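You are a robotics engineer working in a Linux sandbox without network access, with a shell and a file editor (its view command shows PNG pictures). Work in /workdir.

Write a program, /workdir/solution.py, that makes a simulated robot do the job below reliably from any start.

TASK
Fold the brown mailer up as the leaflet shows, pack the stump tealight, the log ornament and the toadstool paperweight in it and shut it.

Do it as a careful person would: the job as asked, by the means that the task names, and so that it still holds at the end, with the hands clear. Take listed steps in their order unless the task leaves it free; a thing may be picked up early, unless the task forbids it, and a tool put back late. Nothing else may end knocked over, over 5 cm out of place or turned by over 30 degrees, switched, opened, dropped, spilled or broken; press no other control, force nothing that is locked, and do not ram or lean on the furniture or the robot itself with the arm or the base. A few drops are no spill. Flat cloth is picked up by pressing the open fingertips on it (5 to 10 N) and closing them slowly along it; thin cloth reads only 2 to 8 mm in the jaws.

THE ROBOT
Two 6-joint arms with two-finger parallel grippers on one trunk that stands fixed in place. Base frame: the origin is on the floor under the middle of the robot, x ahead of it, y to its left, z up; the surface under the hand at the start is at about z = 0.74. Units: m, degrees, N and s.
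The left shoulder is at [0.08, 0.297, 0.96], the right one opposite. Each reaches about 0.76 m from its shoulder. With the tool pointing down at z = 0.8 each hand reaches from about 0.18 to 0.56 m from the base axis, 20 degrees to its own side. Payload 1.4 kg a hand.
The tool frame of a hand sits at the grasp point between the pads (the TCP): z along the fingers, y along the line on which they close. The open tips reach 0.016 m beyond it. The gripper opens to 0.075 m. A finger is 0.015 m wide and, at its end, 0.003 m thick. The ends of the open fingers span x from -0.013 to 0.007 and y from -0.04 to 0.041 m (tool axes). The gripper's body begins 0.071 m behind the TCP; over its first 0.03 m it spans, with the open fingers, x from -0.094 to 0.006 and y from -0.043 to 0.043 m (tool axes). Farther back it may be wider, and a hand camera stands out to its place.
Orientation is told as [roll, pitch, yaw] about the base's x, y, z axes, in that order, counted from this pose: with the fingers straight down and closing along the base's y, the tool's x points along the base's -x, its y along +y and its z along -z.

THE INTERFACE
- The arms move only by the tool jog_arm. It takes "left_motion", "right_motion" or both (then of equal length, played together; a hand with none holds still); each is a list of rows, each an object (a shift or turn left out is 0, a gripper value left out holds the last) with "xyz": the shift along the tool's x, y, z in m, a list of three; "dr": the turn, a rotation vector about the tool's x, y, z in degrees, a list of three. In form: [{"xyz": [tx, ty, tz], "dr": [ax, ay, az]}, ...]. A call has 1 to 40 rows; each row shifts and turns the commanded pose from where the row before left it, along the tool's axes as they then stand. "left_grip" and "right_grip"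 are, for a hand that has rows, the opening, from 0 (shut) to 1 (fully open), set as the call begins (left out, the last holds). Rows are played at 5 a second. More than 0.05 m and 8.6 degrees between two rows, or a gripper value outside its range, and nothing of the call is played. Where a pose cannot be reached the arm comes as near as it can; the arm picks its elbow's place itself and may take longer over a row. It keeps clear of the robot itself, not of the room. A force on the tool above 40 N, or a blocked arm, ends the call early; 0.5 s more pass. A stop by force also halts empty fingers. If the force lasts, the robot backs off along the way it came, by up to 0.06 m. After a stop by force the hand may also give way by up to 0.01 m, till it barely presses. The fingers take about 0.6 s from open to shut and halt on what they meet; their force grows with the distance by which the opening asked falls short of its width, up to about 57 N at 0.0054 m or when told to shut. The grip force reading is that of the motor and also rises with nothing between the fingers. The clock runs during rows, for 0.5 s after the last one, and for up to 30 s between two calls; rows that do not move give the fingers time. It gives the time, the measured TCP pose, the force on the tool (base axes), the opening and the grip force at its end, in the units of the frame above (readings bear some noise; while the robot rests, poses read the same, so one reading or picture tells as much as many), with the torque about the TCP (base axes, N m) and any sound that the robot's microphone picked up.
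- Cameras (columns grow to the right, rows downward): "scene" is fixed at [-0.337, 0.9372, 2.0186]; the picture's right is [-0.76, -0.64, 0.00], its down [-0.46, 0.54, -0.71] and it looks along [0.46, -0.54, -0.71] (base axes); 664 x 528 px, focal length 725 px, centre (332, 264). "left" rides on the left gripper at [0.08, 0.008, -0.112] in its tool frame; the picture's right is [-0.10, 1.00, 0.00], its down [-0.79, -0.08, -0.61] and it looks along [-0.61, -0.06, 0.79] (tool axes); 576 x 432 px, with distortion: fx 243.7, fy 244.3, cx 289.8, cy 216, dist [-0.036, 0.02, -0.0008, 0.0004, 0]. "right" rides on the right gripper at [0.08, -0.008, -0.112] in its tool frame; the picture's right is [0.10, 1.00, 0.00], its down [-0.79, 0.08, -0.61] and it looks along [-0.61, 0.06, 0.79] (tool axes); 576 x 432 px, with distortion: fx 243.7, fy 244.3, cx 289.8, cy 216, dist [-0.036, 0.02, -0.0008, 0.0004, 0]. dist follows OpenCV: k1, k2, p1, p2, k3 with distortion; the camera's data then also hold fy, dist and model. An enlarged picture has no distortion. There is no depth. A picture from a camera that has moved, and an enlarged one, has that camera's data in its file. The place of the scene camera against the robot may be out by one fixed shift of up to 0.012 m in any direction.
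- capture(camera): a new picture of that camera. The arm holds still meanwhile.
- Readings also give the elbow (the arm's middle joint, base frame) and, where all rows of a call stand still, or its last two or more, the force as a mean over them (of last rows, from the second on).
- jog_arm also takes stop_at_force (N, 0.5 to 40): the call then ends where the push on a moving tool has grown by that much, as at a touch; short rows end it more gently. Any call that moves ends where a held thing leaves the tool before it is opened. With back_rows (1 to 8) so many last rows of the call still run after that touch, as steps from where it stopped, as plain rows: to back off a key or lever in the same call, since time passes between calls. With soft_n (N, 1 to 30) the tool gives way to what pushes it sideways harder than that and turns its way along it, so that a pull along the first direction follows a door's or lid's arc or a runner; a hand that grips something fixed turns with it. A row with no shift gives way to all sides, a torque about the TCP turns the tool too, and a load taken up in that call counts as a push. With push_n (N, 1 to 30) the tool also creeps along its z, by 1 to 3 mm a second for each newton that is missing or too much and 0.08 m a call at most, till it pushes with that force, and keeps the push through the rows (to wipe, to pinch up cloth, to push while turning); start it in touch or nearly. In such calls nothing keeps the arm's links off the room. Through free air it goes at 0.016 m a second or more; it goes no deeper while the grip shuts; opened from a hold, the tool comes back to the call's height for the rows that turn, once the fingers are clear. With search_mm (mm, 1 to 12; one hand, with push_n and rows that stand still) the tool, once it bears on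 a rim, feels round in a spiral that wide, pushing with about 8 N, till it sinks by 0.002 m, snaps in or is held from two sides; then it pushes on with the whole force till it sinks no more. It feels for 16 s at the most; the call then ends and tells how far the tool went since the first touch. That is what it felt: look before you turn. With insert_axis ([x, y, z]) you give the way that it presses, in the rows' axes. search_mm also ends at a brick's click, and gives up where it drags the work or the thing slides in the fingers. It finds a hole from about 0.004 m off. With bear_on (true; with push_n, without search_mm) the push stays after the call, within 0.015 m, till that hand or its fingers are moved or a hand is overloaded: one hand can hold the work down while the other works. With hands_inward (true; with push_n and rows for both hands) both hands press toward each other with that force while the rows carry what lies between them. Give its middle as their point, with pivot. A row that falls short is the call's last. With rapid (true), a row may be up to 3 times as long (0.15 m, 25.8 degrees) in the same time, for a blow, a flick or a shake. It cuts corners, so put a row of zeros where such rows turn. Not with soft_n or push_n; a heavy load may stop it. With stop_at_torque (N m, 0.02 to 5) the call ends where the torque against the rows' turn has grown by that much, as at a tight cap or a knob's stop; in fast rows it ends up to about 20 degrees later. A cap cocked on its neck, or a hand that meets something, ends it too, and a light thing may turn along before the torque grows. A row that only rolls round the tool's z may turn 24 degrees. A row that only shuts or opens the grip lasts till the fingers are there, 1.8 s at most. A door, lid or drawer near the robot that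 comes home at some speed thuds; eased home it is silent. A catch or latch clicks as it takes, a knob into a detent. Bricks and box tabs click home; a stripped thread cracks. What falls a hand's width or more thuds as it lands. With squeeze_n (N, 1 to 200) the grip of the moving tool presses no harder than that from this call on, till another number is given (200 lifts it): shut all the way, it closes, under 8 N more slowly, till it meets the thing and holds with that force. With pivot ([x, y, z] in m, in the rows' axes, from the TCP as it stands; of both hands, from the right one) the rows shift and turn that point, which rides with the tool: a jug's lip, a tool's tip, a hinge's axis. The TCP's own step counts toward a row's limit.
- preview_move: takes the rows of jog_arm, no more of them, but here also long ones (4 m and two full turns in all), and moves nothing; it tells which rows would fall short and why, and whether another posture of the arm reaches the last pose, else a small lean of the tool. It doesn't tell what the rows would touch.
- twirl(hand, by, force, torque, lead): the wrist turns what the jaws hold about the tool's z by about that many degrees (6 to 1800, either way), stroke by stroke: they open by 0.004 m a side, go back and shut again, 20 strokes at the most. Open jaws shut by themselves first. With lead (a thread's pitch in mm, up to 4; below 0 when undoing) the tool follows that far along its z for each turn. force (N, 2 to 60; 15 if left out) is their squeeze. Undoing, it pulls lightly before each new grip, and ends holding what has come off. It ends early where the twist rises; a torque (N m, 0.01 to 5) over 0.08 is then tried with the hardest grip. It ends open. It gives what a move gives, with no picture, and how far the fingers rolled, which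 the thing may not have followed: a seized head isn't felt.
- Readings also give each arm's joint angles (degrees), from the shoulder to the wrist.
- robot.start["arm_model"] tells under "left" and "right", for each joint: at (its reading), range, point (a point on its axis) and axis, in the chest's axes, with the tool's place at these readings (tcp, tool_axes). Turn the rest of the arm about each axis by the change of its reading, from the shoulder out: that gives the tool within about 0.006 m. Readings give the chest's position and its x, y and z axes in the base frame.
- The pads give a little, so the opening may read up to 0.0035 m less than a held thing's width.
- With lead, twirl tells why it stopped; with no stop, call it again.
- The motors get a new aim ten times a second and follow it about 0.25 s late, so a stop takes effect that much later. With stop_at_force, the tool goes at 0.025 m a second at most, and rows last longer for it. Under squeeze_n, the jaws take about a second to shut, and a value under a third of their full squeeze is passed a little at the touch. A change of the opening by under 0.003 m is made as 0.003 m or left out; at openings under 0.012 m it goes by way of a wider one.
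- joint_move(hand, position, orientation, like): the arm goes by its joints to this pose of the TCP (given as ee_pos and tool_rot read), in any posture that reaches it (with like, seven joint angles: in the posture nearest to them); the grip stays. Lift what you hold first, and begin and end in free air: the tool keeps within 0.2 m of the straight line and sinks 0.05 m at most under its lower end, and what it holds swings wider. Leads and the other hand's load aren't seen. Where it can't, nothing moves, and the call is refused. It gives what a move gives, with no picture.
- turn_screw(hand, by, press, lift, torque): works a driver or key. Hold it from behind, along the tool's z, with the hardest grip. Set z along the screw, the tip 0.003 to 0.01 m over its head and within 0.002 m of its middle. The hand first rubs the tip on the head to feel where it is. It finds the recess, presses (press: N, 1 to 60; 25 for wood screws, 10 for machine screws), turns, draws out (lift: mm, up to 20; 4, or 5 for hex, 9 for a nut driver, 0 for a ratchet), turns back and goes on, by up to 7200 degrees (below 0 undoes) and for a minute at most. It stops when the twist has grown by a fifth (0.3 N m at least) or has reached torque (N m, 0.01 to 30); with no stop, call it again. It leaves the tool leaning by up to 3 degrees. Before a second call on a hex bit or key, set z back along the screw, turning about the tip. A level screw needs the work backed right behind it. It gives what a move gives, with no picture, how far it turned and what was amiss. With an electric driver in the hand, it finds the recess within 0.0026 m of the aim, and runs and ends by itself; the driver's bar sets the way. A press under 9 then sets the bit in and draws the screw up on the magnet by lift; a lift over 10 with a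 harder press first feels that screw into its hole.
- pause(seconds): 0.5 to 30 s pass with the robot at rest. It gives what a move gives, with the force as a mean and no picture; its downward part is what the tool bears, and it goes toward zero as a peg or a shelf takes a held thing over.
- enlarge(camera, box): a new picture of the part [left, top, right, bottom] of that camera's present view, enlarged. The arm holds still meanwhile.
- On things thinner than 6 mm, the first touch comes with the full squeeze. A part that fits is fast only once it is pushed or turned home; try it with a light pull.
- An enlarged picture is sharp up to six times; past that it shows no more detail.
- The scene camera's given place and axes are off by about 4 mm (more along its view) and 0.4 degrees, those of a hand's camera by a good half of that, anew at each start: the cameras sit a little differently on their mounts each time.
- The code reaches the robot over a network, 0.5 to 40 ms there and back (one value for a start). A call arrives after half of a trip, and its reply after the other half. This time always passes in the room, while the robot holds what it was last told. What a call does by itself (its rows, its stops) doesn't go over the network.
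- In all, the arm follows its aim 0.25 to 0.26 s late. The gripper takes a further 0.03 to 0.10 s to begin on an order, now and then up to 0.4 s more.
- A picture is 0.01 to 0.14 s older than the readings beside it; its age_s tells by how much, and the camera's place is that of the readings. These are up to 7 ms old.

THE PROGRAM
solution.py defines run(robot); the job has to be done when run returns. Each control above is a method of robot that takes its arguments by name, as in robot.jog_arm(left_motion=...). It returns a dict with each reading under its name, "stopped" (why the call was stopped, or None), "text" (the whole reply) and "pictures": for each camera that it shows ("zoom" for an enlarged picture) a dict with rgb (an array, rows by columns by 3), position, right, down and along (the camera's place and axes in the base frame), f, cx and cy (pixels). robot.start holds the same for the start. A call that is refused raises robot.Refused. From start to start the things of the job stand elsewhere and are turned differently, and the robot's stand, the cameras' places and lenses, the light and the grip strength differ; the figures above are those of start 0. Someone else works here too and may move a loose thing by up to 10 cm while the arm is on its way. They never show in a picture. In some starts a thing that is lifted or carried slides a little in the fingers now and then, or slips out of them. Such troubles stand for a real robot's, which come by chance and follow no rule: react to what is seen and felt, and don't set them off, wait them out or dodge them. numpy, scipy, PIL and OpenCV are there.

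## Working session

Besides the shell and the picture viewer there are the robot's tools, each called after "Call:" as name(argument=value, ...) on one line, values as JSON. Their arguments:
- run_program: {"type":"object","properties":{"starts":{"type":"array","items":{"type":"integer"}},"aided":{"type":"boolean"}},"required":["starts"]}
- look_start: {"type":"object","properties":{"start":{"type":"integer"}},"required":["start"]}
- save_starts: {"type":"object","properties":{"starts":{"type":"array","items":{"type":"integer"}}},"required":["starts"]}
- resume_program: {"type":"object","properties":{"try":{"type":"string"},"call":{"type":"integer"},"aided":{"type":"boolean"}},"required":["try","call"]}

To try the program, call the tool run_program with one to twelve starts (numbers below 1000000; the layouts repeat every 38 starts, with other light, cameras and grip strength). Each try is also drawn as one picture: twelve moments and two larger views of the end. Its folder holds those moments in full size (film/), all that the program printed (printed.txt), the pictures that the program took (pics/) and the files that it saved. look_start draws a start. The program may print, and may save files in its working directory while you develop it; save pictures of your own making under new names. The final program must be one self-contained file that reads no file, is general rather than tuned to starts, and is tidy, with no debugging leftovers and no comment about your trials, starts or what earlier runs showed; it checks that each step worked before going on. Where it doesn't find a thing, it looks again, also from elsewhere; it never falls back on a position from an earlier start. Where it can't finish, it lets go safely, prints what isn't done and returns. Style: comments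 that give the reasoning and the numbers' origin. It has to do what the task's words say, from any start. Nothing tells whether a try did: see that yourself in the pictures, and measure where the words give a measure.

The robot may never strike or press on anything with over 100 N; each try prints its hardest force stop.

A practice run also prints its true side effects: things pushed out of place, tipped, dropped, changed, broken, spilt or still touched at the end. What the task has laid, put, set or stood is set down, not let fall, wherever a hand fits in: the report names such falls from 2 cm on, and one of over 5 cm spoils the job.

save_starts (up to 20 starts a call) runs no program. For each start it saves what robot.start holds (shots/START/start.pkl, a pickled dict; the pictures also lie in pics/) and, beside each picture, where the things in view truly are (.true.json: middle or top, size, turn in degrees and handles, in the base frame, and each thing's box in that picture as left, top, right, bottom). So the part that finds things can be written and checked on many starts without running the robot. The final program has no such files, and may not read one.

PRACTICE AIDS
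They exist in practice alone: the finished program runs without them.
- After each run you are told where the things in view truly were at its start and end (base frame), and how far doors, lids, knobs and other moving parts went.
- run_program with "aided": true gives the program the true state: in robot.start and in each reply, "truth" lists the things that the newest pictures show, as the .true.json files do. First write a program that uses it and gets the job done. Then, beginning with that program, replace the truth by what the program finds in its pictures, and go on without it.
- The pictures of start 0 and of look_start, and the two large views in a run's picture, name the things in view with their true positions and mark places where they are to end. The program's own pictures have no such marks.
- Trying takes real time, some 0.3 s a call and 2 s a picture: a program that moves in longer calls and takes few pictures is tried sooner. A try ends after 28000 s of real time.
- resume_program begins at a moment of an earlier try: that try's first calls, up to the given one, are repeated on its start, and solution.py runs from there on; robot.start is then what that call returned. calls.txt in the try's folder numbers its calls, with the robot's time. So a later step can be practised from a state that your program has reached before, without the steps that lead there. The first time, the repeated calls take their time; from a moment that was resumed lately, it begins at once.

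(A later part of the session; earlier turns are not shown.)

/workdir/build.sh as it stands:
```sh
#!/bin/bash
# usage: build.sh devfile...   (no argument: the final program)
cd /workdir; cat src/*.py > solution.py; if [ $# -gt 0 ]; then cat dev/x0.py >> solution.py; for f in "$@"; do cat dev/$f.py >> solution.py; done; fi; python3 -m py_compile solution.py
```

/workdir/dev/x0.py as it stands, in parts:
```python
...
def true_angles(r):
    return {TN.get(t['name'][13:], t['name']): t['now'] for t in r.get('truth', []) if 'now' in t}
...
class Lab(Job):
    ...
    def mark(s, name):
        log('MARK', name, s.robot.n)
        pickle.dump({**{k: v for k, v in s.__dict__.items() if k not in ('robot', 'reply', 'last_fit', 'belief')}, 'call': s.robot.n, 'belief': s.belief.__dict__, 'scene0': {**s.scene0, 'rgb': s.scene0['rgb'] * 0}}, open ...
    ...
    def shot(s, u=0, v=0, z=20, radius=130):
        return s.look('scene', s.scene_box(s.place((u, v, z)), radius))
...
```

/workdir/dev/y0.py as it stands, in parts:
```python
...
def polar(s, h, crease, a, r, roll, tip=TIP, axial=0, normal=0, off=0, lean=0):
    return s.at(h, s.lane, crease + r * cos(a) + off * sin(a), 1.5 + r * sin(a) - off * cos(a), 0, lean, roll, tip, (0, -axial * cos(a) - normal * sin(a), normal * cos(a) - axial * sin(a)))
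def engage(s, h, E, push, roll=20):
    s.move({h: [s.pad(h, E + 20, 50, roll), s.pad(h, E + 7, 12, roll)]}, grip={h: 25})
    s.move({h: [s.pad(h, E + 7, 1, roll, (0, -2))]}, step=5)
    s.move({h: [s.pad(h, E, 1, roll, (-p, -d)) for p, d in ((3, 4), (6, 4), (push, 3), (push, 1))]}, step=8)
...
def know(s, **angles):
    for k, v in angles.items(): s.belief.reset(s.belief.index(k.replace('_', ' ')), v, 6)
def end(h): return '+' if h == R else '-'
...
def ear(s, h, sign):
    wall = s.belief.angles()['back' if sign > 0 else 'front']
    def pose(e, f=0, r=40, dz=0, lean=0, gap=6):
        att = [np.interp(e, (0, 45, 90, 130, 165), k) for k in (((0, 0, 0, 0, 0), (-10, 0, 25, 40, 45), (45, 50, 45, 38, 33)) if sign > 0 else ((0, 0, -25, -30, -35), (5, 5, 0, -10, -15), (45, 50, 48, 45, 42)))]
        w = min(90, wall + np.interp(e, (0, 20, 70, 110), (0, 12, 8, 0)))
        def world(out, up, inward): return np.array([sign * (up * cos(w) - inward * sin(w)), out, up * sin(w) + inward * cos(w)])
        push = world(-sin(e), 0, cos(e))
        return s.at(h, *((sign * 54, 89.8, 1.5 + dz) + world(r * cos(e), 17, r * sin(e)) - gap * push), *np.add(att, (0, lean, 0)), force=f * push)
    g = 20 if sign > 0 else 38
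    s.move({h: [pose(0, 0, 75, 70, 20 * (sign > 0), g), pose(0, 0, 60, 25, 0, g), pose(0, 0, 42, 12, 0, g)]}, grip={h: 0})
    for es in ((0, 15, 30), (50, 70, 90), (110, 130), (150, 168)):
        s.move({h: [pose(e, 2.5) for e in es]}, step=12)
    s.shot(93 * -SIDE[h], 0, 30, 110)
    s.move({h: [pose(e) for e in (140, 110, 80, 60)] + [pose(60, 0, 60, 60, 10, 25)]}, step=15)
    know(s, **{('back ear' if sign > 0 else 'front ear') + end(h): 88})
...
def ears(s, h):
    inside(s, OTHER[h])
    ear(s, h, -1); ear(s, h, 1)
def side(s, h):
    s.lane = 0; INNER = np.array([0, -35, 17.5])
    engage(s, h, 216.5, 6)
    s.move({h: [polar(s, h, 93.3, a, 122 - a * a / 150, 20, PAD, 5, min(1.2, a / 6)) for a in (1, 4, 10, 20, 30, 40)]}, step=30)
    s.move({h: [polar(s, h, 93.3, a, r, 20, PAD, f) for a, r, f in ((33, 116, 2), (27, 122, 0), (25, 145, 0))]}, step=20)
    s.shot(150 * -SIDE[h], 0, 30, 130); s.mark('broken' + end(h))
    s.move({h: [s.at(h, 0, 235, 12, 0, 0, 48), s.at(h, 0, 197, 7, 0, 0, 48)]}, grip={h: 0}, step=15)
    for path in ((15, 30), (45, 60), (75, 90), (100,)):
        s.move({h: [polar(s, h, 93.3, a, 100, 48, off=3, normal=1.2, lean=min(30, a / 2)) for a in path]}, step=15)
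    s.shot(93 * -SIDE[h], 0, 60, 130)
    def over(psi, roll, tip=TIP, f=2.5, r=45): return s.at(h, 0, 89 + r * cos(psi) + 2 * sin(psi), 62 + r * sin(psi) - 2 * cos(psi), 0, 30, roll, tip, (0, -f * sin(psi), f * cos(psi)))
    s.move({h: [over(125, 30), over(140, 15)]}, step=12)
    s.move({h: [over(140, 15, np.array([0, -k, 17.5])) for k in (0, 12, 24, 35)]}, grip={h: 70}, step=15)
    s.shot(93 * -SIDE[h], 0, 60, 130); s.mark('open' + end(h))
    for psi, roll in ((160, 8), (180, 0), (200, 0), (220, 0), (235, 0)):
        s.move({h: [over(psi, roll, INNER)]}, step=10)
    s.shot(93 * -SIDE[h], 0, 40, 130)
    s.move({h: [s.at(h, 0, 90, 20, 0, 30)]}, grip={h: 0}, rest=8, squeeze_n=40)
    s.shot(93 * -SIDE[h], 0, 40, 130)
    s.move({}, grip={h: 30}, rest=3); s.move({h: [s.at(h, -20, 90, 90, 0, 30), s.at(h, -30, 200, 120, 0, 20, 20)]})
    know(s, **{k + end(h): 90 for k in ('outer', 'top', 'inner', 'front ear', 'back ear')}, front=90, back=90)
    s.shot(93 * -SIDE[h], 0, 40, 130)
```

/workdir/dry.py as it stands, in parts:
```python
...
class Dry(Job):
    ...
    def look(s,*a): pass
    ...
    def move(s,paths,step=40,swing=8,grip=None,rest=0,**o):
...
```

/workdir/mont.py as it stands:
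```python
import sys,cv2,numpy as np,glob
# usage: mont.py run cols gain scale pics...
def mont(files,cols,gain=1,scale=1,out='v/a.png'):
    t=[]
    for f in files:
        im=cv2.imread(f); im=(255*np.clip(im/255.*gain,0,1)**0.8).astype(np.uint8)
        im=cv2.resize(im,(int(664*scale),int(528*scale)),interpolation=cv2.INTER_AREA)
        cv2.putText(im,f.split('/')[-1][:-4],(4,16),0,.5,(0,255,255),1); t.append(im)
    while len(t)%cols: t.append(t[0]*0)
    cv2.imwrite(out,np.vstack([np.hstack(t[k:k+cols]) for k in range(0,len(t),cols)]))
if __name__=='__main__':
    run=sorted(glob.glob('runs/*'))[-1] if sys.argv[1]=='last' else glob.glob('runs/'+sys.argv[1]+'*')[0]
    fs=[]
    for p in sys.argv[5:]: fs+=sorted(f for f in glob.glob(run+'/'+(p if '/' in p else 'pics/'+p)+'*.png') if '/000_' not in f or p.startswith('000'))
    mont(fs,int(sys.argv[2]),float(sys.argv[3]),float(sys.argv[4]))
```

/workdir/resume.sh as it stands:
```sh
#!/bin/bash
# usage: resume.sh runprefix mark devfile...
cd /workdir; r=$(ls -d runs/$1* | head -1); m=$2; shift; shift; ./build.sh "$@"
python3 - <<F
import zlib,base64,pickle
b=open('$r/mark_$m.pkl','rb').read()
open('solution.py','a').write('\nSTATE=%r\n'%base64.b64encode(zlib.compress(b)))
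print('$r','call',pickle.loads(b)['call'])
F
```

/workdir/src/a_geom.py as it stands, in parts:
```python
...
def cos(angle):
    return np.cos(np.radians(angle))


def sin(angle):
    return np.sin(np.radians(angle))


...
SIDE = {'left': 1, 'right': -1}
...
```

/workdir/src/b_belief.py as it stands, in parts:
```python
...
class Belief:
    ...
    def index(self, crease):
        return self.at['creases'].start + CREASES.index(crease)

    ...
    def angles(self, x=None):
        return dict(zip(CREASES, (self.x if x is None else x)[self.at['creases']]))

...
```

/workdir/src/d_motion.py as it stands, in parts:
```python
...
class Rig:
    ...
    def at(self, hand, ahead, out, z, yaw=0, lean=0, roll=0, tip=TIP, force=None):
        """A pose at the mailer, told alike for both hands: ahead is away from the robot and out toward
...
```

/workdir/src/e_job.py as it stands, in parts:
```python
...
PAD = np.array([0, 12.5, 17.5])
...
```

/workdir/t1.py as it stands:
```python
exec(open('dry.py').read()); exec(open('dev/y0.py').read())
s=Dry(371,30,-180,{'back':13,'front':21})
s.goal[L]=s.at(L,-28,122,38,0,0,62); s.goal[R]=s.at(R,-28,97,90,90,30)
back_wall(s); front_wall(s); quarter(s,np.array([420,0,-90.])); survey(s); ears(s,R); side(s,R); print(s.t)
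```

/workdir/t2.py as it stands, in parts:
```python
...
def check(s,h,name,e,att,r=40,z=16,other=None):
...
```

Call:
resume_program(try="029_start22", call=73, aided=true)

```text
start 22: the program ran to its end; ended at 196 s after 50 calls; force stops 0; side effects: mailer is still touched; picture: runs/031_start22/film.png
truly, at the start (base frame, m): brown mailer middle [0.407, 0.004, 0.741], turned -101.0 degrees; stump tealight middle [0.324, 0.222, 0.75], turned 47.0 degrees; brown mailer inside top [0.411, 0.003, 0.743], turned -101.0 degrees; log ornament middle [0.447, 0.277, 0.75], turned -112.0 degrees; toadstool paperweight middle [0.598, -0.297, 0.75], turned -25.0 degrees; brown mailer left front ear middle [0.348, 0.131, 0.741], turned to -0.0 degrees (shut 90.0, open 0.0); brown mailer right front ear middle [0.304, -0.092, 0.741], turned to -0.0 degrees (shut 90.0, open 0.0); brown mailer front wall middle [0.325, 0.02, 0.741], turned to 0.0 degrees (shut 90.0, open 0.0); brown mailer left outer wall middle [0.43, 0.125, 0.741], turned to -0.0 degrees (shut 90.0, open 0.0); brown mailer left wall top middle [0.437, 0.157, 0.741], turned to 0.0 degrees (shut 90.0, open 0.0); brown mailer left inner wall middle [0.443, 0.189, 0.741], turned to 0.0 degrees (shut 90.0, open 0.0); brown mailer right outer wall middle [0.383, -0.117, 0.741], turned to -0.0 degrees (shut 90.0, open 0.0); brown mailer right wall top middle [0.377, -0.149, 0.741], turned to 0.0 degrees (shut 90.0, open 0.0); brown mailer right inner wall middle [0.371, -0.181, 0.741], turned to 0.0 degrees (shut 90.0, open 0.0); brown mailer left back ear middle [0.509, 0.1, 0.741], turned to 0.0 degrees (shut 90.0, open 0.0); brown mailer right back ear middle [0.466, -0.123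, 0.741], turned to 0.0 degrees (shut 90.0, open 0.0)
truly, at the end (base frame, m): brown mailer middle [0.411, -0.004, 0.741], turned -90.0 degrees; brown mailer inside top [0.415, -0.004, 0.743], turned -90.0 degrees; log ornament middle [0.447, 0.277, 0.75], turned -112.0 degrees; toadstool paperweight middle [0.598, -0.297, 0.75], turned -25.0 degrees; brown mailer front wall middle [0.35, -0.004, 0.77], turned to 77.8 degrees (shut 90.0, open 0.0); brown mailer left outer wall middle [0.411, 0.119, 0.742], turned to 0.0 degrees (shut 90.0, open 0.0); brown mailer right lid wing middle [0.488, -0.108, 0.851], turned to 0.3 degrees (shut 90.0, open 0.0); brown mailer right wall top middle [0.41, -0.16, 0.742], turned to -0.3 degrees (shut 90.0, open 0.0); brown mailer left front ear middle [0.34, 0.107, 0.767], turned to -28.9 degrees (shut 90.0, open 0.0); brown mailer back wall middle [0.471, -0.004, 0.77], turned to 77.5 degrees (shut 90.0, open 0.0); brown mailer right outer wall middle [0.41, -0.127, 0.742], turned to 0.4 degrees (shut 90.0, open 0.0); brown mailer right inner wall middle [0.41, -0.192, 0.742], turned to -0.4 degrees (shut 90.0, open 0.0); brown mailer right back ear middle [0.481, -0.115, 0.767], turned to -28.1 degrees (shut 90.0, open 0.0); brown mailer right front ear middle [0.341, -0.115, 0.767], turned to -23.7 degrees (shut 90.0, open 0.0); brown mailer left back ear middle [0.482, 0.107, 0.767], turned to -27.3 degrees (shut 90.0, open 0.0); brown mailer left wall top middle [0.411, 0.152, 0.742], turned to 0.1 degrees (shut 90.0, open 0.0)
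truly, parts that move: brown mailer left front ear turns from 90 (shut) to 0 (open) degrees: -0 at the start, -48.2 to 0.1 on the way, -28.9 at the end; brown mailer right front ear turns from 90 (shut) to 0 (open) degrees: -0 at the start, -48.2 to 0.1 on the way, -23.7 at the end; brown mailer front wall turns from 90 (shut) to 0 (open) degrees: 0 at the start, 0 to 153.1 on the way, 77.8 at the end; brown mailer left outer wall turns from 90 (shut) to 0 (open) degrees: -0 at the start, -0 to 0.5 on the way, 0 at the end; brown mailer left wall top turns from 90 (shut) to 0 (open) degrees: 0 at the start, 0 to 0.1 on the way, 0.1 at the end; brown mailer left inner wall turns from 90 (shut) to 0 (open) degrees: 0 at the start, 0 to 0 on the way, -0 at the end; brown mailer right outer wall turns from 90 (shut) to 0 (open) degrees: -0 at the start, -1.4 to 0.4 on the way, 0.4 at the end; brown mailer right wall top turns from 90 (shut) to 0 (open) degrees: 0 at the start, -1.5 to 0 on the way, -0.3 at the end
```

```bash
cd /workdir && ./L 031 . | sed 's/ w[0-9]* / /'; python3 mont.py 031 3 1.3 0.6 '*zoom'
```

```text
== /workdir/runs/031_start22
101s hold:75 L (0,32,18)>(-1,33,20) F(0,0,0) | front:21 back:13 (369,28,-176,2)
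105s hold:76 L (-31,73,-68)>(-1,35,3) F(2,-2,-20) | front:21 back:13 (369,28,-176,0)
109s back_wall:77 R (0,250,12)>(1,253,9) F(-1,0,-1) | front:21 back:13 (369,28,-176,0)
114s back_wall:78 R (-1,46,52)>(3,50,59) F(2,-3,-3) | front:21 back:98 (369,28,-176,0)
116s back_wall:79 R (-4,27,34)>(3,24,48) F(3,-2,-3) | front:21 back:126 (369,28,-176,0)
117s back_wall:80 R (-7,16,22)>(2,17,39) F(1,-5,-5) | back:137 front:21 be-:-4 be+:-4 (369,28,-176,0)
118s back_wall:81 R (-12,17,4)>(2,13,34) F(2,-5,-11) | back:143 front:21 be-:-16 be+:-16 (369,28,-176,0)
119s back_wall:82 R (-19,24,-18)>(2,11,29) F(1,-6,-14) | back:148 front:21 lid:-2 be-:-31 be+:-31 (369,28,-176,0)
120s back_wall:83 R (-25,34,-35)>(2,9,24) F(2,-6,-16) | back:154 front:21 lid:-12 be-:-54 be+:-54 (369,28,-176,0)
124s back_wall:85 R (0,140,60)>(0,138,56) F(0,0,0) | front:21 back:83 be-:-28 be+:-28 (369,28,-176,0)
126s back_wall:86 L (-30,150,60)>(-29,151,60) F(-2,1,0) | back:83 front:21 be-:-28 be+:-28 (368,28,-176,0)
MARK back 86
130s front_wall:87 R (30,20,18)>(32,18,21) F(1,1,-1) | back:83 be-:-28 front:21 be+:-28 (368,28,-176,0)
134s front_wall:88 R (-30,59,-63)>(27,19,1) F(1,-1,-23) | back:83 be-:-28 front:21 be+:-28 (368,28,-176,0)
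136s front_wall:89 L (-30,99,7)>(-28,100,10) F(0,-1,0) | front:21 back:83 be-:-28 be+:-28 (368,28,-176,0)
140s front_wall:90 L (-32,25,41)>(-32,31,42) F(-1,-5,0) | front:119 back:83 be-:-28 be+:-28 (368,28,-176,0)
140s front_wall:91 L (-35,18,25)>(-32,21,33) F(0,-3,-3) | front:136 back:83 fe+:-3 fe-:-3 be-:-28 be+:-28 (368,28,-176,0)
141s front_wall:92 L (-39,19,9)>(-32,19,30) F(1,-7,-9) | front:141 back:83 fe+:-11 fe-:-11 be-:-28 be+:-28 (368,28,-176,0)
142s front_wall:93 L (-44,24,-11)>(-32,17,26) F(2,-7,-14) | front:146 back:83 fe+:-26 fe-:-26 be-:-28 be+:-28 (368,28,-176,0)
144s front_wall:94 L (-49,32,-27)>(-31,15,22) F(1,-8,-20) | front:152 back:83 fe+:-46 fe-:-46 be-:-28 be+:-28 (368,28,-176,0)
150s front_wall:96 L (0,300,170)>(1,299,167) F(2,1,1) | back:83 front:84 be-:-28 fe-:-29 be+:-28 fe+:-29 (368,28,-176,0)
152s front_wall:97 R (30,-20,80)>(29,-19,77) F(3,-3,1) | front:84 back:83 fe-:-29 be-:-28 fe+:-29 (368,28,-176,0)
MARK front 97
153s quarter:98 R (30,-62,80)>(32,-61,83) F(5,-4,1) | front:84 fe-:-29 back:83 fe+:-29 be-:-28 (368,28,-176,0)
154s quarter:99 R (30,-54,30)>(29,-52,24) F(-2,2,0) | front:84 fe-:-29 back:83 fe+:-29 be-:-28 be+:-28 (368,28,-176,0)
157s quarter:100 | front:88 fe-:-29 back:81 fe+:-29 be-:-28 be+:-28 (369,30,-176,1)
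157s pinched R (30,-54,30)>(31,-52,28) F(0,0,0) | front:88 fe-:-29 back:81 fe+:-29 be-:-28 be+:-28 (369,30,-176,1)
161s quarter:101 R (-16,3,30)>(-13,4,33) F(2,-2,-1) | front:86 fe-:-29 back:80 fe+:-29 be-:-28 be+:-26 (411,-4,-90,4)
162s quarter:102 | front:84 fe-:-29 back:80 fe+:-29 be-:-27 be+:-26 (411,-4,-90,0)
163s quarter:103 R (-54,-30,100)>(-52,-30,99) F(1,-1,2) | front:84 fe-:-29 back:80 fe+:-29 be-:-27 (411,-4,-90,0)
165s survey:104 L (-40,200,150)>(-41,201,151) F(1,-1,1) R (-40,200,150)>(-35,199,149) F(-2,2,-1) w30 | fe+:-29 fe-:-29 be+:-26 be-:-27 (411,-4,-90,0)
   see 105 scene 0.46 moved [ 1.3 -0.1 -0.5] err fe+:29 be+:26 fe-:29
   see 106 left 0.47 moved [-0.2 -0.4  0. ] err fe+:29 be+:26 fe-:29
   see 107 right 0.48 moved [ 0.2 -0.1 -0. ] err fe+:29 be+:26 fe-:29
[421.3  -0.6 -90.5]
MARK p2 107
168s inside:108 L (-8,40,18)>(-8,40,21) F(-1,0,-1) | front:84 back:80 fe-:-29 be-:-27 fe+:-29 (411,-4,-90,0)
172s inside:109 L (-95,104,-63)>(-10,48,3) F(2,-1,-23) | front:84 fe-:-29 back:80 be-:-27 fe+:-29 (411,-4,-90,0)
175s ear:110 R (-95,132,21)>(-91,134,24) F(-2,-1,0) | fe+:-29 front:84 fe-:-29 back:80 be-:-27 (411,-4,-90,0)
176s ear:111 R (-28,125,24)>(-25,126,26) F(-1,0,0) | fe+:-22 front:83 fe-:-29 back:80 be+:-26 be-:-27 (411,-4,-90,0)
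178s ear:112 R (-19,89,29)>(-17,90,29) F(0,0,0) | fe+:-22 front:83 fe-:-29 back:80 be+:-26 be-:-27 (411,-4,-90,0)
179s ear:113 R (-36,64,25)>(-32,65,27) F(2,0,-2) | fe+:-22 front:83 fe-:-29 back:80 be+:-26 be-:-27 (411,-4,-90,0)
181s ear:114 R (-60,52,16)>(-45,53,22) F(-1,-1,0) | fe+:-24 front:77 back:80 fe-:-29 be-:-27 be+:-26 (411,-4,-90,0)
184s ear:116 R (-16,141,82)>(-14,141,82) F(-1,-1,1) | front:78 back:80 fe-:-29 fe+:-24 be-:-27 (411,-4,-90,0)
186s ear:117 R (77,132,26)>(80,133,30) F(5,-2,-2) | be+:-30 front:78 back:79 fe-:-29 be-:-27 (411,-4,-90,0)
188s ear:118 R (28,122,18)>(29,122,15) F(-4,0,3) | be+:-28 front:78 back:79 fe-:-29 fe+:-24 be-:-27 (411,-4,-90,0)
190s ear:119 R (14,88,28)>(17,89,26) F(-4,0,3) | be+:-28 front:78 fe+:-24 back:79 fe-:-29 be-:-27 (411,-4,-90,0)
191s ear:120 R (30,62,34)>(33,63,33) F(1,-1,-2) | front:78 be+:-28 back:79 fe-:-29 fe+:-24 be-:-27 (411,-4,-90,0)
192s ear:121 R (54,52,30)>(56,53,31) F(1,-1,-1) | be+:-28 front:78 back:78 fe-:-29 be-:-27 (411,-4,-90,0)
196s ear:123 R (15,141,80)>(17,139,78) F(-3,0,2) | front:78 fe-:-29 back:78 be+:-28 fe+:-24 be-:-27 (411,-4,-90,0)
MARK ears+ 123
```

```bash
cd /workdir
python3 - <<'E'
s=open('dev/y0.py').read()
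s=s.replace("wall = s.belief.angles()['back' if sign > 0 else 'front']","name = 'back' if sign > 0 else 'front'; wall = s.belief.angles()[name]; e0 = s.belief.angles()[name + ' ear' + end(h)]")
s=s.replace("[pose(0, 0, 75, 70, 20 * (sign > 0), g), pose(0, 0, 60, 25, 0, g), pose(0, 0, 42, 12, 0, g)]","[pose(e0, 0, 75, 70, 20 * (sign > 0), g), pose(e0, 0, 60, 25, 0, g), pose(e0, 0, 42, 10, 0, g)]")
s=s.replace("for es in ((0, 15, 30), (50, 70, 90), (110, 130), (150, 168)):","for es in ((e0, 5, 20), (40,), (60,), (80,), (100,), (120,), (140,), (155,), (168,)):")
open('dev/y0.py','w').write(s)
E
cat > dev/y1.py <<'E'
def run(robot):
    s = Lab(robot); b = s.belief
    ears(s, R); s.mark('ears+')
    t = true_angles(s.shot() and s.robot.last)
    if min(t.get('front ear+', 90), t.get('back ear+', 90)) > 50: side(s, R)
E
./resume.sh 030_start22 p2 y0 y1
```

```text
runs/030_start22 call 103
```

Call:
resume_program(try="030_start22", call=103, aided=true)

```text
start 22: the program ran to its end; ended at 222 s after 53 calls; force stops 0; side effects: mailer is still touched; picture: runs/032_start22/film.png
truly, at the start (base frame, m): brown mailer middle [0.407, 0.004, 0.741], turned -101.0 degrees; stump tealight middle [0.324, 0.222, 0.75], turned 47.0 degrees; brown mailer inside top [0.411, 0.003, 0.743], turned -101.0 degrees; log ornament middle [0.447, 0.277, 0.75], turned -112.0 degrees; toadstool paperweight middle [0.598, -0.297, 0.75], turned -25.0 degrees; brown mailer left front ear middle [0.348, 0.131, 0.741], turned to -0.0 degrees (shut 90.0, open 0.0); brown mailer right front ear middle [0.304, -0.092, 0.741], turned to -0.0 degrees (shut 90.0, open 0.0); brown mailer front wall middle [0.325, 0.02, 0.741], turned to 0.0 degrees (shut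 90.0, open 0.0); brown mailer left outer wall middle [0.43, 0.125, 0.741], turned to -0.0 degrees (shut 90.0, open 0.0); brown mailer left wall top middle [0.437, 0.157, 0.741], turned to 0.0 degrees (shut 90.0, open 0.0); brown mailer left inner wall middle [0.443, 0.189, 0.741], turned to 0.0 degrees (shut 90.0, open 0.0); brown mailer right outer wall middle [0.383, -0.117, 0.741], turned to -0.0 degrees (shut 90.0, open 0.0); brown mailer right wall top middle [0.377, -0.149, 0.741], turned to 0.0 degrees (shut 90.0, open 0.0); brown mailer right inner wall middle [0.371, -0.181, 0.741], turned to 0.0 degrees (shut 90.0, open 0.0); brown mailer left back ear middle [0.509, 0.1, 0.741], turned to 0.0 degrees (shut 90.0, open 0.0); brown mailer right back ear middle [0.466, -0.123, 0.741], turned to 0.0 degrees (shut 90.0, open 0.0)
truly, at the end (base frame, m): brown mailer middle [0.416, -0.003, 0.741], turned -90.0 degrees; stump tealight middle [0.33, 0.395, 0.75], turned 48.0 degrees; brown mailer inside top [0.42, -0.003, 0.743], turned -90.0 degrees; toadstool paperweight middle [0.598, -0.297, 0.75], turned -25.0 degrees; brown mailer front wall middle [0.346, -0.003, 0.766], turned to 57.1 degrees (shut 90.0, open 0.0); brown mailer left outer wall middle [0.416, 0.12, 0.742], turned to 0.4 degrees (shut 90.0, open 0.0); brown mailer left front ear middle [0.347, 0.111, 0.765], turned to -0.7 degrees (shut 90.0, open 0.0); brown mailer right inner wall middle [0.415, -0.147, 0.817], turned to 5.1 degrees (shut 90.0, open 0.0); brown mailer back wall middle [0.488, -0.004, 0.765], turned to 52.5 degrees (shut 90.0, open 0.0); brown mailer left back ear middle [0.488, 0.11, 0.764], turned to -1.1 degrees (shut 90.0, open 0.0); brown mailer left wall top middle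 [0.417, 0.153, 0.742], turned to 0.1 degrees (shut 90.0, open 0.0); brown mailer right wall top middle [0.415, -0.141, 0.785], turned to 31.6 degrees (shut 90.0, open 0.0); brown mailer right front ear middle [0.365, -0.1, 0.777], turned to 72.7 degrees (shut 90.0, open 0.0); brown mailer right outer wall middle [0.415, -0.118, 0.762], turned to 42.8 degrees (shut 90.0, open 0.0); brown mailer left inner wall middle [0.417, 0.185, 0.742], turned to -0.0 degrees (shut 90.0, open 0.0); brown mailer right back ear middle [0.468, -0.097, 0.778], turned to 82.0 degrees (shut 90.0, open 0.0)
truly, parts that move: brown mailer left front ear turns from 90 (shut) to 0 (open) degrees: -0 at the start, -0.7 to 0.1 on the way, -0.7 at the end; brown mailer right front ear turns from 90 (shut) to 0 (open) degrees: -0 at the start, -0.7 to 172 on the way, 72.7 at the end; brown mailer front wall turns from 90 (shut) to 0 (open) degrees: 0 at the start, 0 to 134.6 on the way, 57.1 at the end; brown mailer left outer wall turns from 90 (shut) to 0 (open) degrees: -0 at the start, -0 to 0.6 on the way, 0.4 at the end; brown mailer left wall top turns from 90 (shut) to 0 (open) degrees: 0 at the start, 0 to 0.1 on the way, 0.1 at the end; brown mailer left inner wall turns from 90 (shut) to 0 (open) degrees: 0 at the start, 0 to 0 on the way, -0 at the end; brown mailer right outer wall turns from 90 (shut) to 0 (open) degrees: -0 at the start, -1.4 to 100.8 on the way, 42.8 at the end; brown mailer right wall top turns from 90 (shut) to 0 (open) degrees: 0 at the start, -1.5 to 73.9 on the way, 31.6 at the end
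```

```bash
cd /workdir && ./L 032 . | sed 's/ w[0-9]* / /'; python3 mont.py 032 3 1.3 0.6 '*zoom'
```

```text
== /workdir/runs/032_start22
164s inside:105 L (-96,103,-64)>(-11,48,3) F(3,-3,-23) | front:68 back:61 (415,-3,-90,0)
166s ear:106 R (-96,132,11)>(-91,133,14) F(-1,0,-1) | front:68 back:61 (415,-3,-90,0)
168s ear:107 R (-36,128,26)>(-40,127,25) F(2,0,-1) | fe+:37 front:72 back:61 (415,-3,-90,0)
169s ear:108 R (-27,121,29)>(-32,121,27) F(2,-1,0) | fe+:49 front:72 back:61 (415,-3,-90,0)
170s ear:109 R (-22,110,33)>(-20,113,30) F(-2,-1,2) | fe+:62 front:70 back:61 (415,-3,-90,0)
171s ear:110 R (-22,96,35)>(-21,101,31) F(-3,-1,2) | fe+:77 front:70 back:61 (415,-3,-90,0)
172s ear:111 R (-28,82,35)>(-24,87,32) F(-1,-1,0) | fe+:101 front:66 back:61 (415,-3,-90,0)
173s ear:112 R (-36,70,32)>(-28,74,34) F(1,-2,-1) | fe+:120 front:63 back:61 (415,-3,-90,0)
174s ear:113 R (-46,60,26)>(-38,61,29) F(2,-1,-1) | fe+:145 front:61 back:61 (415,-3,-90,0)
174s ear:114 R (-56,55,21)>(-46,55,25) F(-3,-1,1) | fe+:161 front:60 back:61 (415,-3,-90,0)
175s ear:115 R (-64,52,16)>(-52,53,21) F(-1,-1,-2) | fe+:172 front:58 back:61 (415,-3,-90,0)
179s ear:117 R (-21,141,88)>(-18,141,89) F(-3,0,1) | front:58 fe+:89 back:61 (415,-3,-90,0)
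181s ear:118 R (80,132,17)>(84,133,20) F(0,0,-1) | front:58 back:61 fe+:89 (415,-3,-90,0)
182s ear:119 R (40,124,22)>(50,127,19) F(-5,0,1) | be+:28 front:58 back:62 fe+:89 (415,-3,-90,0)
183s ear:120 R (30,117,27)>(39,121,22) F(-2,0,1) | be+:45 front:58 back:62 fe+:89 (415,-3,-90,0)
184s ear:121 R (22,107,31)>(29,111,28) F(-5,-1,2) | be+:64 front:58 fe+:89 back:62 (415,-3,-90,0)
185s ear:122 R (21,94,36)>(25,97,31) F(-2,-1,2) | be+:83 front:58 fe+:89 back:62 (415,-3,-90,0)
186s ear:123 R (25,81,40)>(28,84,36) F(-1,-1,0) | be+:101 front:58 fe+:89 back:62 (415,-3,-90,0)
187s ear:124 R (32,68,40)>(32,72,36) F(-1,0,0) | be+:119 front:58 fe+:89 back:62 (415,-3,-90,0)
188s ear:125 R (40,59,36)>(42,61,36) F(1,0,-2) | be+:137 front:58 back:59 fe+:89 (415,-3,-90,0)
189s ear:126 R (48,55,32)>(49,58,31) F(2,-2,0) | be+:147 front:58 back:55 fe+:89 (415,-3,-90,0)
190s ear:127 R (56,54,26)>(57,54,26) F(1,-1,0) | be+:161 back:52 front:58 fe+:89 (415,-3,-90,0)
193s ear:129 R (23,141,91)>(24,140,89) F(-1,1,2) | front:58 be+:82 back:52 fe+:89 (415,-3,-90,0)
MARK ears+ 129
195s engage:131 R (0,212,16)>(4,212,18) F(2,0,-1) | front:58 back:52 be+:82 fe+:89 (415,-3,-90,0)
196s engage:132 R (-2,213,0)>(3,213,6) F(2,0,-4) | front:58 back:52 be+:82 fe+:89 (415,-3,-90,0)
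198s engage:133 R (-2,181,10)>(2,201,7) F(0,-5,1) | front:58 back:52 be+:82 fe+:89 (415,-3,-90,0)
200s side:134 R (-2,150,77)>(-1,154,73) F(3,-1,0) | front:58 inner+:3 top+:8 back:52 fe+:89 be+:82 (415,-3,-90,0)
201s side:135 R (0,213,67)>(1,212,65) F(-3,0,1) | front:58 inner+:3 back:52 top+:8 fe+:89 be+:82 (415,-3,-90,0)
MARK broken+ 136
204s side:137 R (0,197,7)>(3,205,6) F(-1,-4,0) | inner+:5 top+:11 front:58 back:52 be+:82 fe+:89 (415,-3,-90,0)
205s side:138 R (1,178,53)>(6,183,51) F(-1,0,1) | inner+:13 top+:24 front:58 outer+:14 back:52 be+:82 fe+:89 (415,-3,-90,0)
206s side:139 R (0,142,90)>(4,148,88) F(-2,-2,2) | inner+:13 top+:23 front:58 outer+:44 back:52 fe+:89 be+:82 (415,-3,-90,0)
208s side:140 R (-1,93,104)>(0,97,100) F(2,-1,-1) | inner+:11 top+:21 front:58 outer+:77 fe+:89 be+:82 back:52 (415,-3,-90,0)
209s side:141 R (-2,76,102)>(1,80,102) F(1,-1,0) | inner+:11 top+:20 front:58 outer+:87 fe+:89 be+:87 back:52 (415,-3,-90,0)
210s side:143 R (-6,52,88)>(1,54,93) F(1,-3,-3) | inner+:13 top+:24 front:58 outer+:101 fe+:110 be+:108 back:52 (415,-3,-90,0)
212s side:144 R (-6,87,78)>(-3,89,76) F(-2,2,1) | inner+:4 top+:12 outer+:65 fe+:89 front:57 be+:82 back:52 (415,-3,-90,0)
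MARK open+ 145
213s side:146 R (-8,84,66)>(-4,88,69) F(0,-1,0) | inner+:5 top+:12 fe+:89 outer+:65 front:57 be+:82 back:52 (415,-3,-90,0)
214s side:147 R (-8,85,54)>(-5,88,56) F(3,-2,0) | top+:13 inner+:6 outer+:67 fe+:89 front:57 be+:82 back:52 (415,-3,-90,0)
215s side:148 R (-9,92,38)>(-4,94,46) F(0,-1,-3) | top+:20 outer+:59 fe+:89 inner+:11 be+:82 front:57 back:52 (415,-3,-90,0)
216s side:149 R (-9,103,25)>(-3,108,34) F(1,-1,-5) | outer+:42 top+:31 fe+:89 inner+:19 be+:82 front:57 back:52 (415,-3,-90,0)
217s side:150 R (-8,112,18)>(-3,119,25) F(3,-3,-4) | outer+:32 top+:34 inner+:20 fe+:89 front:57 be+:82 back:52 (415,-3,-90,0)
219s side:152 R (0,90,20)>(-4,132,28) F(3,-7,-7) | top+:74 inner+:4 outer+:33 fe+:69 front:57 be+:82 back:52 (416,-3,-90,0)
221s side:154 | top+:68 outer+:31 inner+:9 fe+:69 front:57 be+:82 back:52 (416,-3,-90,0)
222s side:155 R (-30,200,120)>(-26,203,118) F(3,1,1) | front:57 inner+:5 back:52 top+:32 fe+:73 outer+:43 be+:82 (416,-3,-90,0)
```

View /workdir/v/a.png

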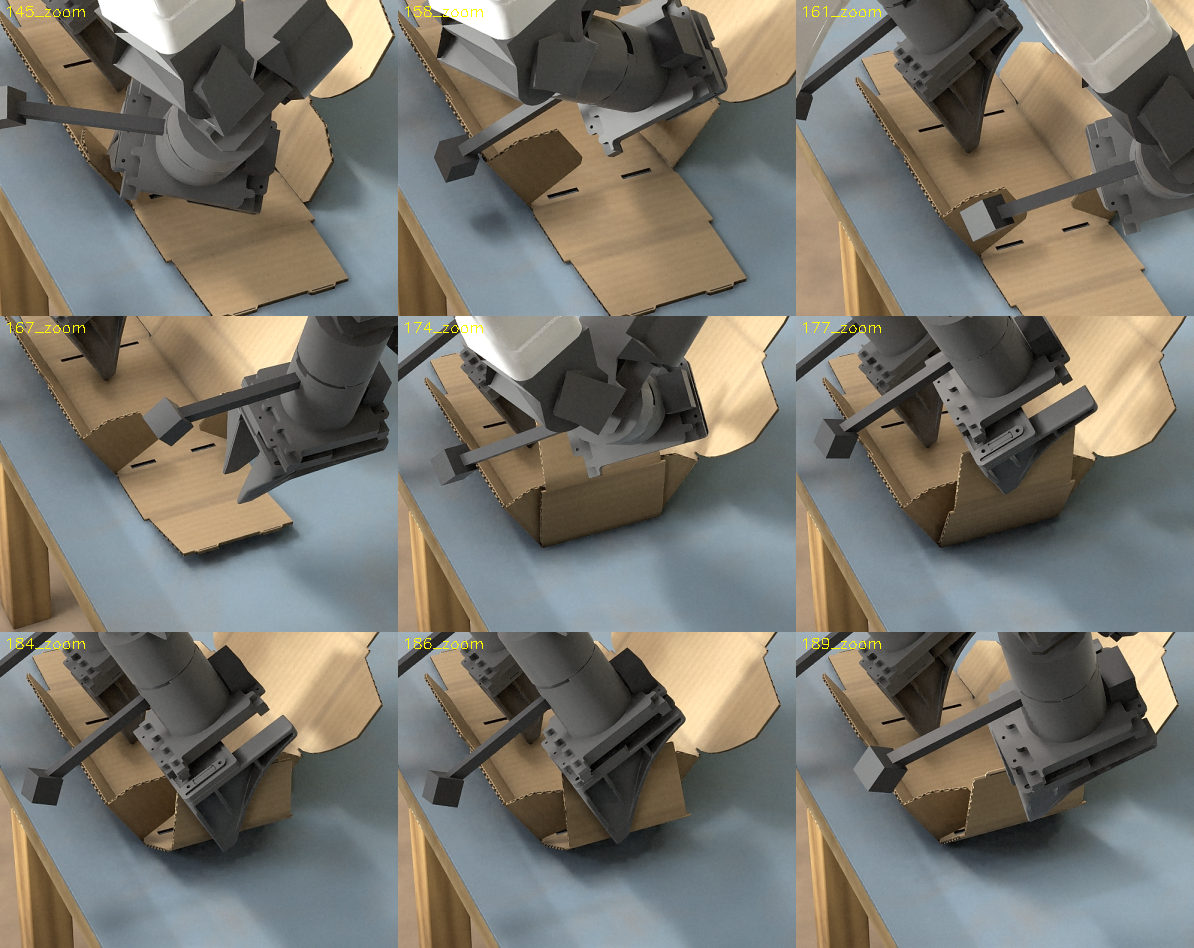

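```bash
cd /workdir
python3 - <<'E'
s=open('dev/y0.py').read()
s=s[:s.index('def side(s, h)')]
s+='''def raise_side(s, h):
    s.lane = 0
    engage(s, h, 216.5, 9)
    s.move({h: [polar(s, h, 154, a, 61, 20, PAD, 9, min(2.2, a / 6)) for a in (2, 8, 20, 35, 48)]}, step=20)
    s.move({h: [polar(s, h, 154, a, r, 20, PAD, f) for a, r, f in ((40, 61, 3), (33, 64, 0), (30, 90, 0))]}, step=20)
    s.move({h: [s.at(h, 0, 235, 12, 0, 0, 50), s.at(h, 0, 197, 7, 0, 0, 50)]}, grip={h: 0}, step=15)
    s.move({h: [polar(s, h, 93.3, a, 98, 50, off=3, normal=1.2, lean=min(30, a / 2)) for a in (15, 30, 45, 60, 75, 90, 105)]}, step=20)
    s.move({h: [polar(s, h, 93.3, a, 98, 50, off=3, lean=min(30, a / 2)) for a in (85, 65, 45, 35)] + [s.at(h, 0, 215, 60, 0, 15, 55)]}, step=25)
def roll_side(s, h, o0=46, t0=20):
    s.lane = 0; K = np.array([0, -29, 17.5])
    def K_at(o, t, roll, f=0, gap=3, lean=30, r=40):
        d = lambda a: np.array([cos(a), sin(a)]); psi = o + t
        out, z = (93.3, 1.5) + 59 * d(o) + 6.7 * d(o + .6 * t) + r * d(psi) - gap * d(psi + 90)
        return s.at(h, 0, out, z, 0, lean, roll, K, (0, *(f * d(psi + 90))))
    s.move({h: [K_at(o0, t0, 58, 0, 30, 15)]}, grip={h: 58}, rest=2)
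    for o, t, roll, f in ((o0, t0, 58, 0), (70, t0 + 8, 52, 1), (92, 40, 45, 2), (92, 55, 35, 2.5), (92, 70, 25, 2.5), (92, 90, 10, 3), (92, 110, 0, 3), (92, 130, 0, 3), (92, 145, 0, 3)):
        s.move({h: [K_at(o, t, roll, f, lean=min(30, o / 2.5))]}, step=12)
        if t in (70, 145): s.shot(93 * -SIDE[h], 0, 40, 110); s.look(h)
    s.mark('tent' + end(h))
    s.move({h: [s.at(h, 0, 90, 22, 0, 30)]}, grip={h: 0}, rest=8, squeeze_n=40)
    s.shot(93 * -SIDE[h], 0, 40, 110)
    s.move({}, grip={h: 30}, rest=3); s.move({h: [s.at(h, -20, 90, 90, 0, 30), s.at(h, -30, 200, 120, 0, 20, 20)]})
    know(s, **{k + end(h): 90 for k in ('outer', 'top', 'inner', 'front ear', 'back ear')}, front=90, back=90)
    s.shot(93 * -SIDE[h], 0, 40, 110)
'''
s=s.replace("for es in ((e0, 5, 20), (40,), (60,), (80,), (100,), (120,), (140,), (155,), (168,)):","for es in ((e0, 5, 20, 40, 60, 80), (100, 120, 140, 155, 165)):").replace("    s.shot(93 * -SIDE[h], 0, 30, 110)\n","")
open('dev/y0.py','w').write(s)
E
cat > dev/y1.py <<'E'
def run(robot):
    s = Lab(robot); b = s.belief
    know(s, **{k + e: -28 for k in ('front ear', 'back ear') for e in '+-'})
    ears(s, R); s.mark('ears+')
    t = true_angles(s.shot() and s.robot.last)
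    if min(t.get('front ear+', 90), t.get('back ear+', 90)) < 50: return
    raise_side(s, R); s.mark('raised+'); s.shot(93, 0, 40, 110)
    roll_side(s, R); s.mark('side+')
E
./resume.sh 031_start22 p2 y0 y1
```

```text
runs/031_start22 call 107
```

Call:
resume_program(try="031_start22", call=107, aided=true)

```text
start 22: the program ran to its end; ended at 228 s after 39 calls; force stops 0; side effects: mailer is still touched; picture: runs/033_start22/film.png
truly, at the start (base frame, m): brown mailer middle [0.407, 0.004, 0.741], turned -101.0 degrees; stump tealight middle [0.324, 0.222, 0.75], turned 47.0 degrees; brown mailer inside top [0.411, 0.003, 0.743], turned -101.0 degrees; log ornament middle [0.447, 0.277, 0.75], turned -112.0 degrees; toadstool paperweight middle [0.598, -0.297, 0.75], turned -25.0 degrees; brown mailer left front ear middle [0.348, 0.131, 0.741], turned to -0.0 degrees (shut 90.0, open 0.0); brown mailer right front ear middle [0.304, -0.092, 0.741], turned to -0.0 degrees (shut 90.0, open 0.0); brown mailer front wall middle [0.325, 0.02, 0.741], turned to 0.0 degrees (shut 90.0, open 0.0); brown mailer left outer wall middle [0.43, 0.125, 0.741], turned to -0.0 degrees (shut 90.0, open 0.0); brown mailer left wall top middle [0.437, 0.157, 0.741], turned to 0.0 degrees (shut 90.0, open 0.0); brown mailer left inner wall middle [0.443, 0.189, 0.741], turned to 0.0 degrees (shut 90.0, open 0.0); brown mailer right outer wall middle [0.383, -0.117, 0.741], turned to -0.0 degrees (shut 90.0, open 0.0); brown mailer right wall top middle [0.377, -0.149, 0.741], turned to 0.0 degrees (shut 90.0, open 0.0); brown mailer right inner wall middle [0.371, -0.181, 0.741], turned to 0.0 degrees (shut 90.0, open 0.0); brown mailer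 left back ear middle [0.509, 0.1, 0.741], turned to 0.0 degrees (shut 90.0, open 0.0); brown mailer right back ear middle [0.466, -0.123, 0.741], turned to 0.0 degrees (shut 90.0, open 0.0)
truly, at the end (base frame, m): brown mailer middle [0.411, -0.004, 0.741], turned -90.0 degrees; stump tealight middle [0.33, 0.395, 0.75], turned 48.0 degrees; brown mailer inside top [0.415, -0.004, 0.743], turned -90.0 degrees; toadstool paperweight middle [0.598, -0.297, 0.75], turned -25.0 degrees; brown mailer front wall middle [0.351, -0.003, 0.77], turned to 78.5 degrees (shut 90.0, open 0.0); brown mailer left outer wall middle [0.412, 0.119, 0.742], turned to 0.1 degrees (shut 90.0, open 0.0); brown mailer left front ear middle [0.341, 0.107, 0.767], turned to -28.8 degrees (shut 90.0, open 0.0); brown mailer back wall middle [0.471, -0.004, 0.771], turned to 78.1 degrees (shut 90.0, open 0.0); brown mailer left back ear middle [0.482, 0.107, 0.767], turned to -27.0 degrees (shut 90.0, open 0.0); brown mailer right wall top middle [0.41, -0.133, 0.792], turned to 34.1 degrees (shut 90.0, open 0.0); brown mailer left wall top middle [0.412, 0.152, 0.742], turned to 0.1 degrees (shut 90.0, open 0.0); brown mailer right inner wall middle [0.41, -0.109, 0.811], turned to 59.3 degrees (shut 90.0, open 0.0); brown mailer right front ear middle [0.374, -0.094, 0.774], turned to 88.7 degrees (shut 90.0, open 0.0); brown mailer lid middle [0.488, -0.004, 0.851], turned to 0.0 degrees (shut 90.0, open 0.0); brown mailer right back ear middle [0.447, -0.095, 0.774], turned to 86.9 degrees (shut 90.0, open 0.0); brown mailer left lid wing middle [0.489, 0.099, 0.851], turned to 0.1 degrees (shut 90.0, open 0.0)
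truly, parts that move: brown mailer left front ear turns from 90 (shut) to 0 (open) degrees: -0 at the start, -48.2 to 0.1 on the way, -28.8 at the end; brown mailer right front ear turns from 90 (shut) to 0 (open) degrees: -0 at the start, -48.2 to 171.6 on the way, 88.7 at the end; brown mailer front wall turns from 90 (shut) to 0 (open) degrees: 0 at the start, 0 to 153.1 on the way, 78.5 at the end; brown mailer left outer wall turns from 90 (shut) to 0 (open) degrees: -0 at the start, -0 to 0.5 on the way, 0.1 at the end; brown mailer left wall top turns from 90 (shut) to 0 (open) degrees: 0 at the start, 0 to 0.1 on the way, 0.1 at the end; brown mailer left inner wall turns from 90 (shut) to 0 (open) degrees: 0 at the start, 0 to 0 on the way, -0 at the end; brown mailer right outer wall turns from 90 (shut) to 0 (open) degrees: -0 at the start, -1.4 to 94 on the way, 88.7 at the end; brown mailer right wall top turns from 90 (shut) to 0 (open) degrees: 0 at the start, -1.5 to 70.4 on the way, 34.1 at the end
```

```bash
cd /workdir && ./L 033 . | sed 's/ w[0-9]* / /; s/ [fb]e-:-2[0-9]//g'; python3 mont.py 033 3 1.3 0.6 '*'
```

```text
== /workdir/runs/033_start22
172s inside:109 L (-95,104,-63)>(-14,48,1) F(2,-2,-24) | front:84 back:80 fe+:-29 (410,-4,-90,0)
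174s ear:110 R (-110,109,15)>(-111,112,18) F(2,-2,-3) | fe+:-29 front:83 back:80 (411,-4,-90,0)
178s ear:111 R (-17,97,29)>(-17,101,26) F(-1,-2,1) | fe+:76 front:83 back:80 be+:-26 (411,-4,-90,0)
180s ear:112 R (-58,52,17)>(-45,53,24) F(-2,-1,-1) | fe+:172 front:78 back:80 be+:-26 (411,-4,-90,0)
183s ear:113 R (-16,141,82)>(-13,140,82) F(0,0,1) | front:78 fe+:89 back:80 be+:-26 (411,-4,-90,0)
   MARGIN right -99 [None]
   #114 jog_arm 8 right hand out of reach, approached as far as the arm can: row 7 (row 7: the arm can't take that pose from this posture; short by 0.008 m and 3.0 degrees)
185s ear:114 R (108,136,36)>(108,136,36) F(-2,1,0) | front:78 be+:-26 back:80 fe+:89 (411,-4,-90,0)
189s ear:115 R (12,95,25)>(18,97,24) F(-3,-1,1) | be+:84 fe+:89 front:78 back:79 (411,-4,-90,0)
191s ear:116 R (52,52,31)>(51,51,33) F(1,0,-1) | be+:171 front:78 back:77 fe+:89 (411,-4,-90,0)
194s ear:117 R (15,141,80)>(18,139,82) F(-2,0,1) | front:78 be+:87 back:77 fe+:85 (411,-4,-90,0)
MARK ears+ 117
196s engage:119 R (0,212,16)>(6,212,20) F(-1,0,-1) | front:78 back:77 be+:87 fe+:85 (411,-4,-90,0)
198s engage:120 R (-2,213,0)>(4,213,6) F(2,-1,-3) | front:78 back:77 be+:87 fe+:85 (411,-4,-90,0)
200s engage:121 R (-3,169,14)>(4,200,7) F(1,-8,0) | front:78 back:77 be+:87 fe+:85 (411,-4,-90,0)
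201s raise_side:122 R (-5,156,47)>(4,189,43) F(0,-6,0) | inner+:21 front:78 top+:16 back:77 be+:87 fe+:85 (411,-4,-90,0)
203s raise_side:123 R (0,220,50)>(2,221,48) F(3,1,-1) | front:78 inner+:5 back:77 top+:2 fe+:85 be+:87 (411,-4,-90,0)
205s raise_side:124 R (0,197,7)>(7,211,4) F(-1,-6,-1) | inner+:6 front:78 top+:2 back:77 fe+:85 be+:87 (411,-4,-90,0)
208s raise_side:125 R (-2,68,97)>(1,72,100) F(2,-3,-3) | inner+:16 top+:14 front:78 outer+:92 fe+:100 be+:99 back:77 (411,-4,-90,0)
210s raise_side:126 R (0,215,60)>(4,213,63) F(2,1,0) | front:78 inner+:7 back:77 top+:4 outer+:43 fe+:89 be+:87 (411,-4,-90,0)
MARK raised+ 126
212s roll_side:128 R (0,196,49)>(7,195,52) F(0,-1,-1) | inner+:7 front:78 top+:3 back:77 outer+:43 be+:87 fe+:89 (411,-4,-90,0)
213s roll_side:129 R (0,172,60)>(3,172,61) F(-2,-2,2) | inner+:7 top+:3 front:78 outer+:50 back:77 fe+:89 be+:87 (411,-4,-90,0)
214s roll_side:130 R (-1,126,81)>(2,128,81) F(-2,-1,1) | inner+:7 top+:4 front:78 outer+:78 fe+:89 be+:87 back:77 (411,-4,-90,0)
216s roll_side:131 R (-5,82,73)>(-1,89,71) F(-1,-3,0) | top+:20 inner+:19 outer+:94 fe+:109 front:78 be+:107 back:77 (411,-4,-90,0)
217s roll_side:132 R (-8,79,65)>(-1,84,68) F(0,-2,-3) | top+:37 inner+:19 outer+:94 fe+:109 front:78 be+:109 back:77 (411,-4,-90,0)
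218s roll_side:133 R (-9,79,58)>(-1,82,64) F(3,-3,-2) | top+:52 inner+:19 outer+:94 fe+:109 front:78 be+:109 back:77 (411,-4,-90,0)
219s roll_side:136 R (-11,83,48)>(-1,82,59) F(4,-3,-4) | top+:70 inner+:21 outer+:94 fe+:109 front:78 be+:110 back:77 (411,-4,-90,0)
220s roll_side:137 R (-11,89,38)>(1,82,54) F(1,-2,-4) | top+:63 inner+:47 outer+:94 fe+:108 be+:107 front:78 back:77 (411,-4,-90,0)
221s roll_side:138 R (-10,100,26)>(3,87,40) F(0,1,-3) | top+:64 inner+:67 outer+:89 fe+:93 be+:93 front:78 back:77 (411,-4,-90,0)
222s roll_side:139 R (-9,108,19)>(4,92,35) F(0,1,-2) | top+:62 outer+:89 inner+:80 fe+:92 be+:92 front:78 back:77 (411,-4,-90,0)
MARK tent+ 141
224s roll_side:142 R (0,90,22)>(7,87,31) F(1,-1,-3) | inner+:112 outer+:90 top+:55 fe+:89 be+:89 front:78 back:78 (411,-4,-90,0)
226s roll_side:144 | inner+:103 outer+:89 top+:48 fe+:89 be+:89 front:78 back:78 (411,-4,-90,0)
228s roll_side:145 R (-30,200,120)>(-25,200,120) F(-2,1,0) | front:78 back:78 top+:34 inner+:59 fe+:89 be+:87 (411,-4,-90,0)
MARK side+ 146
```

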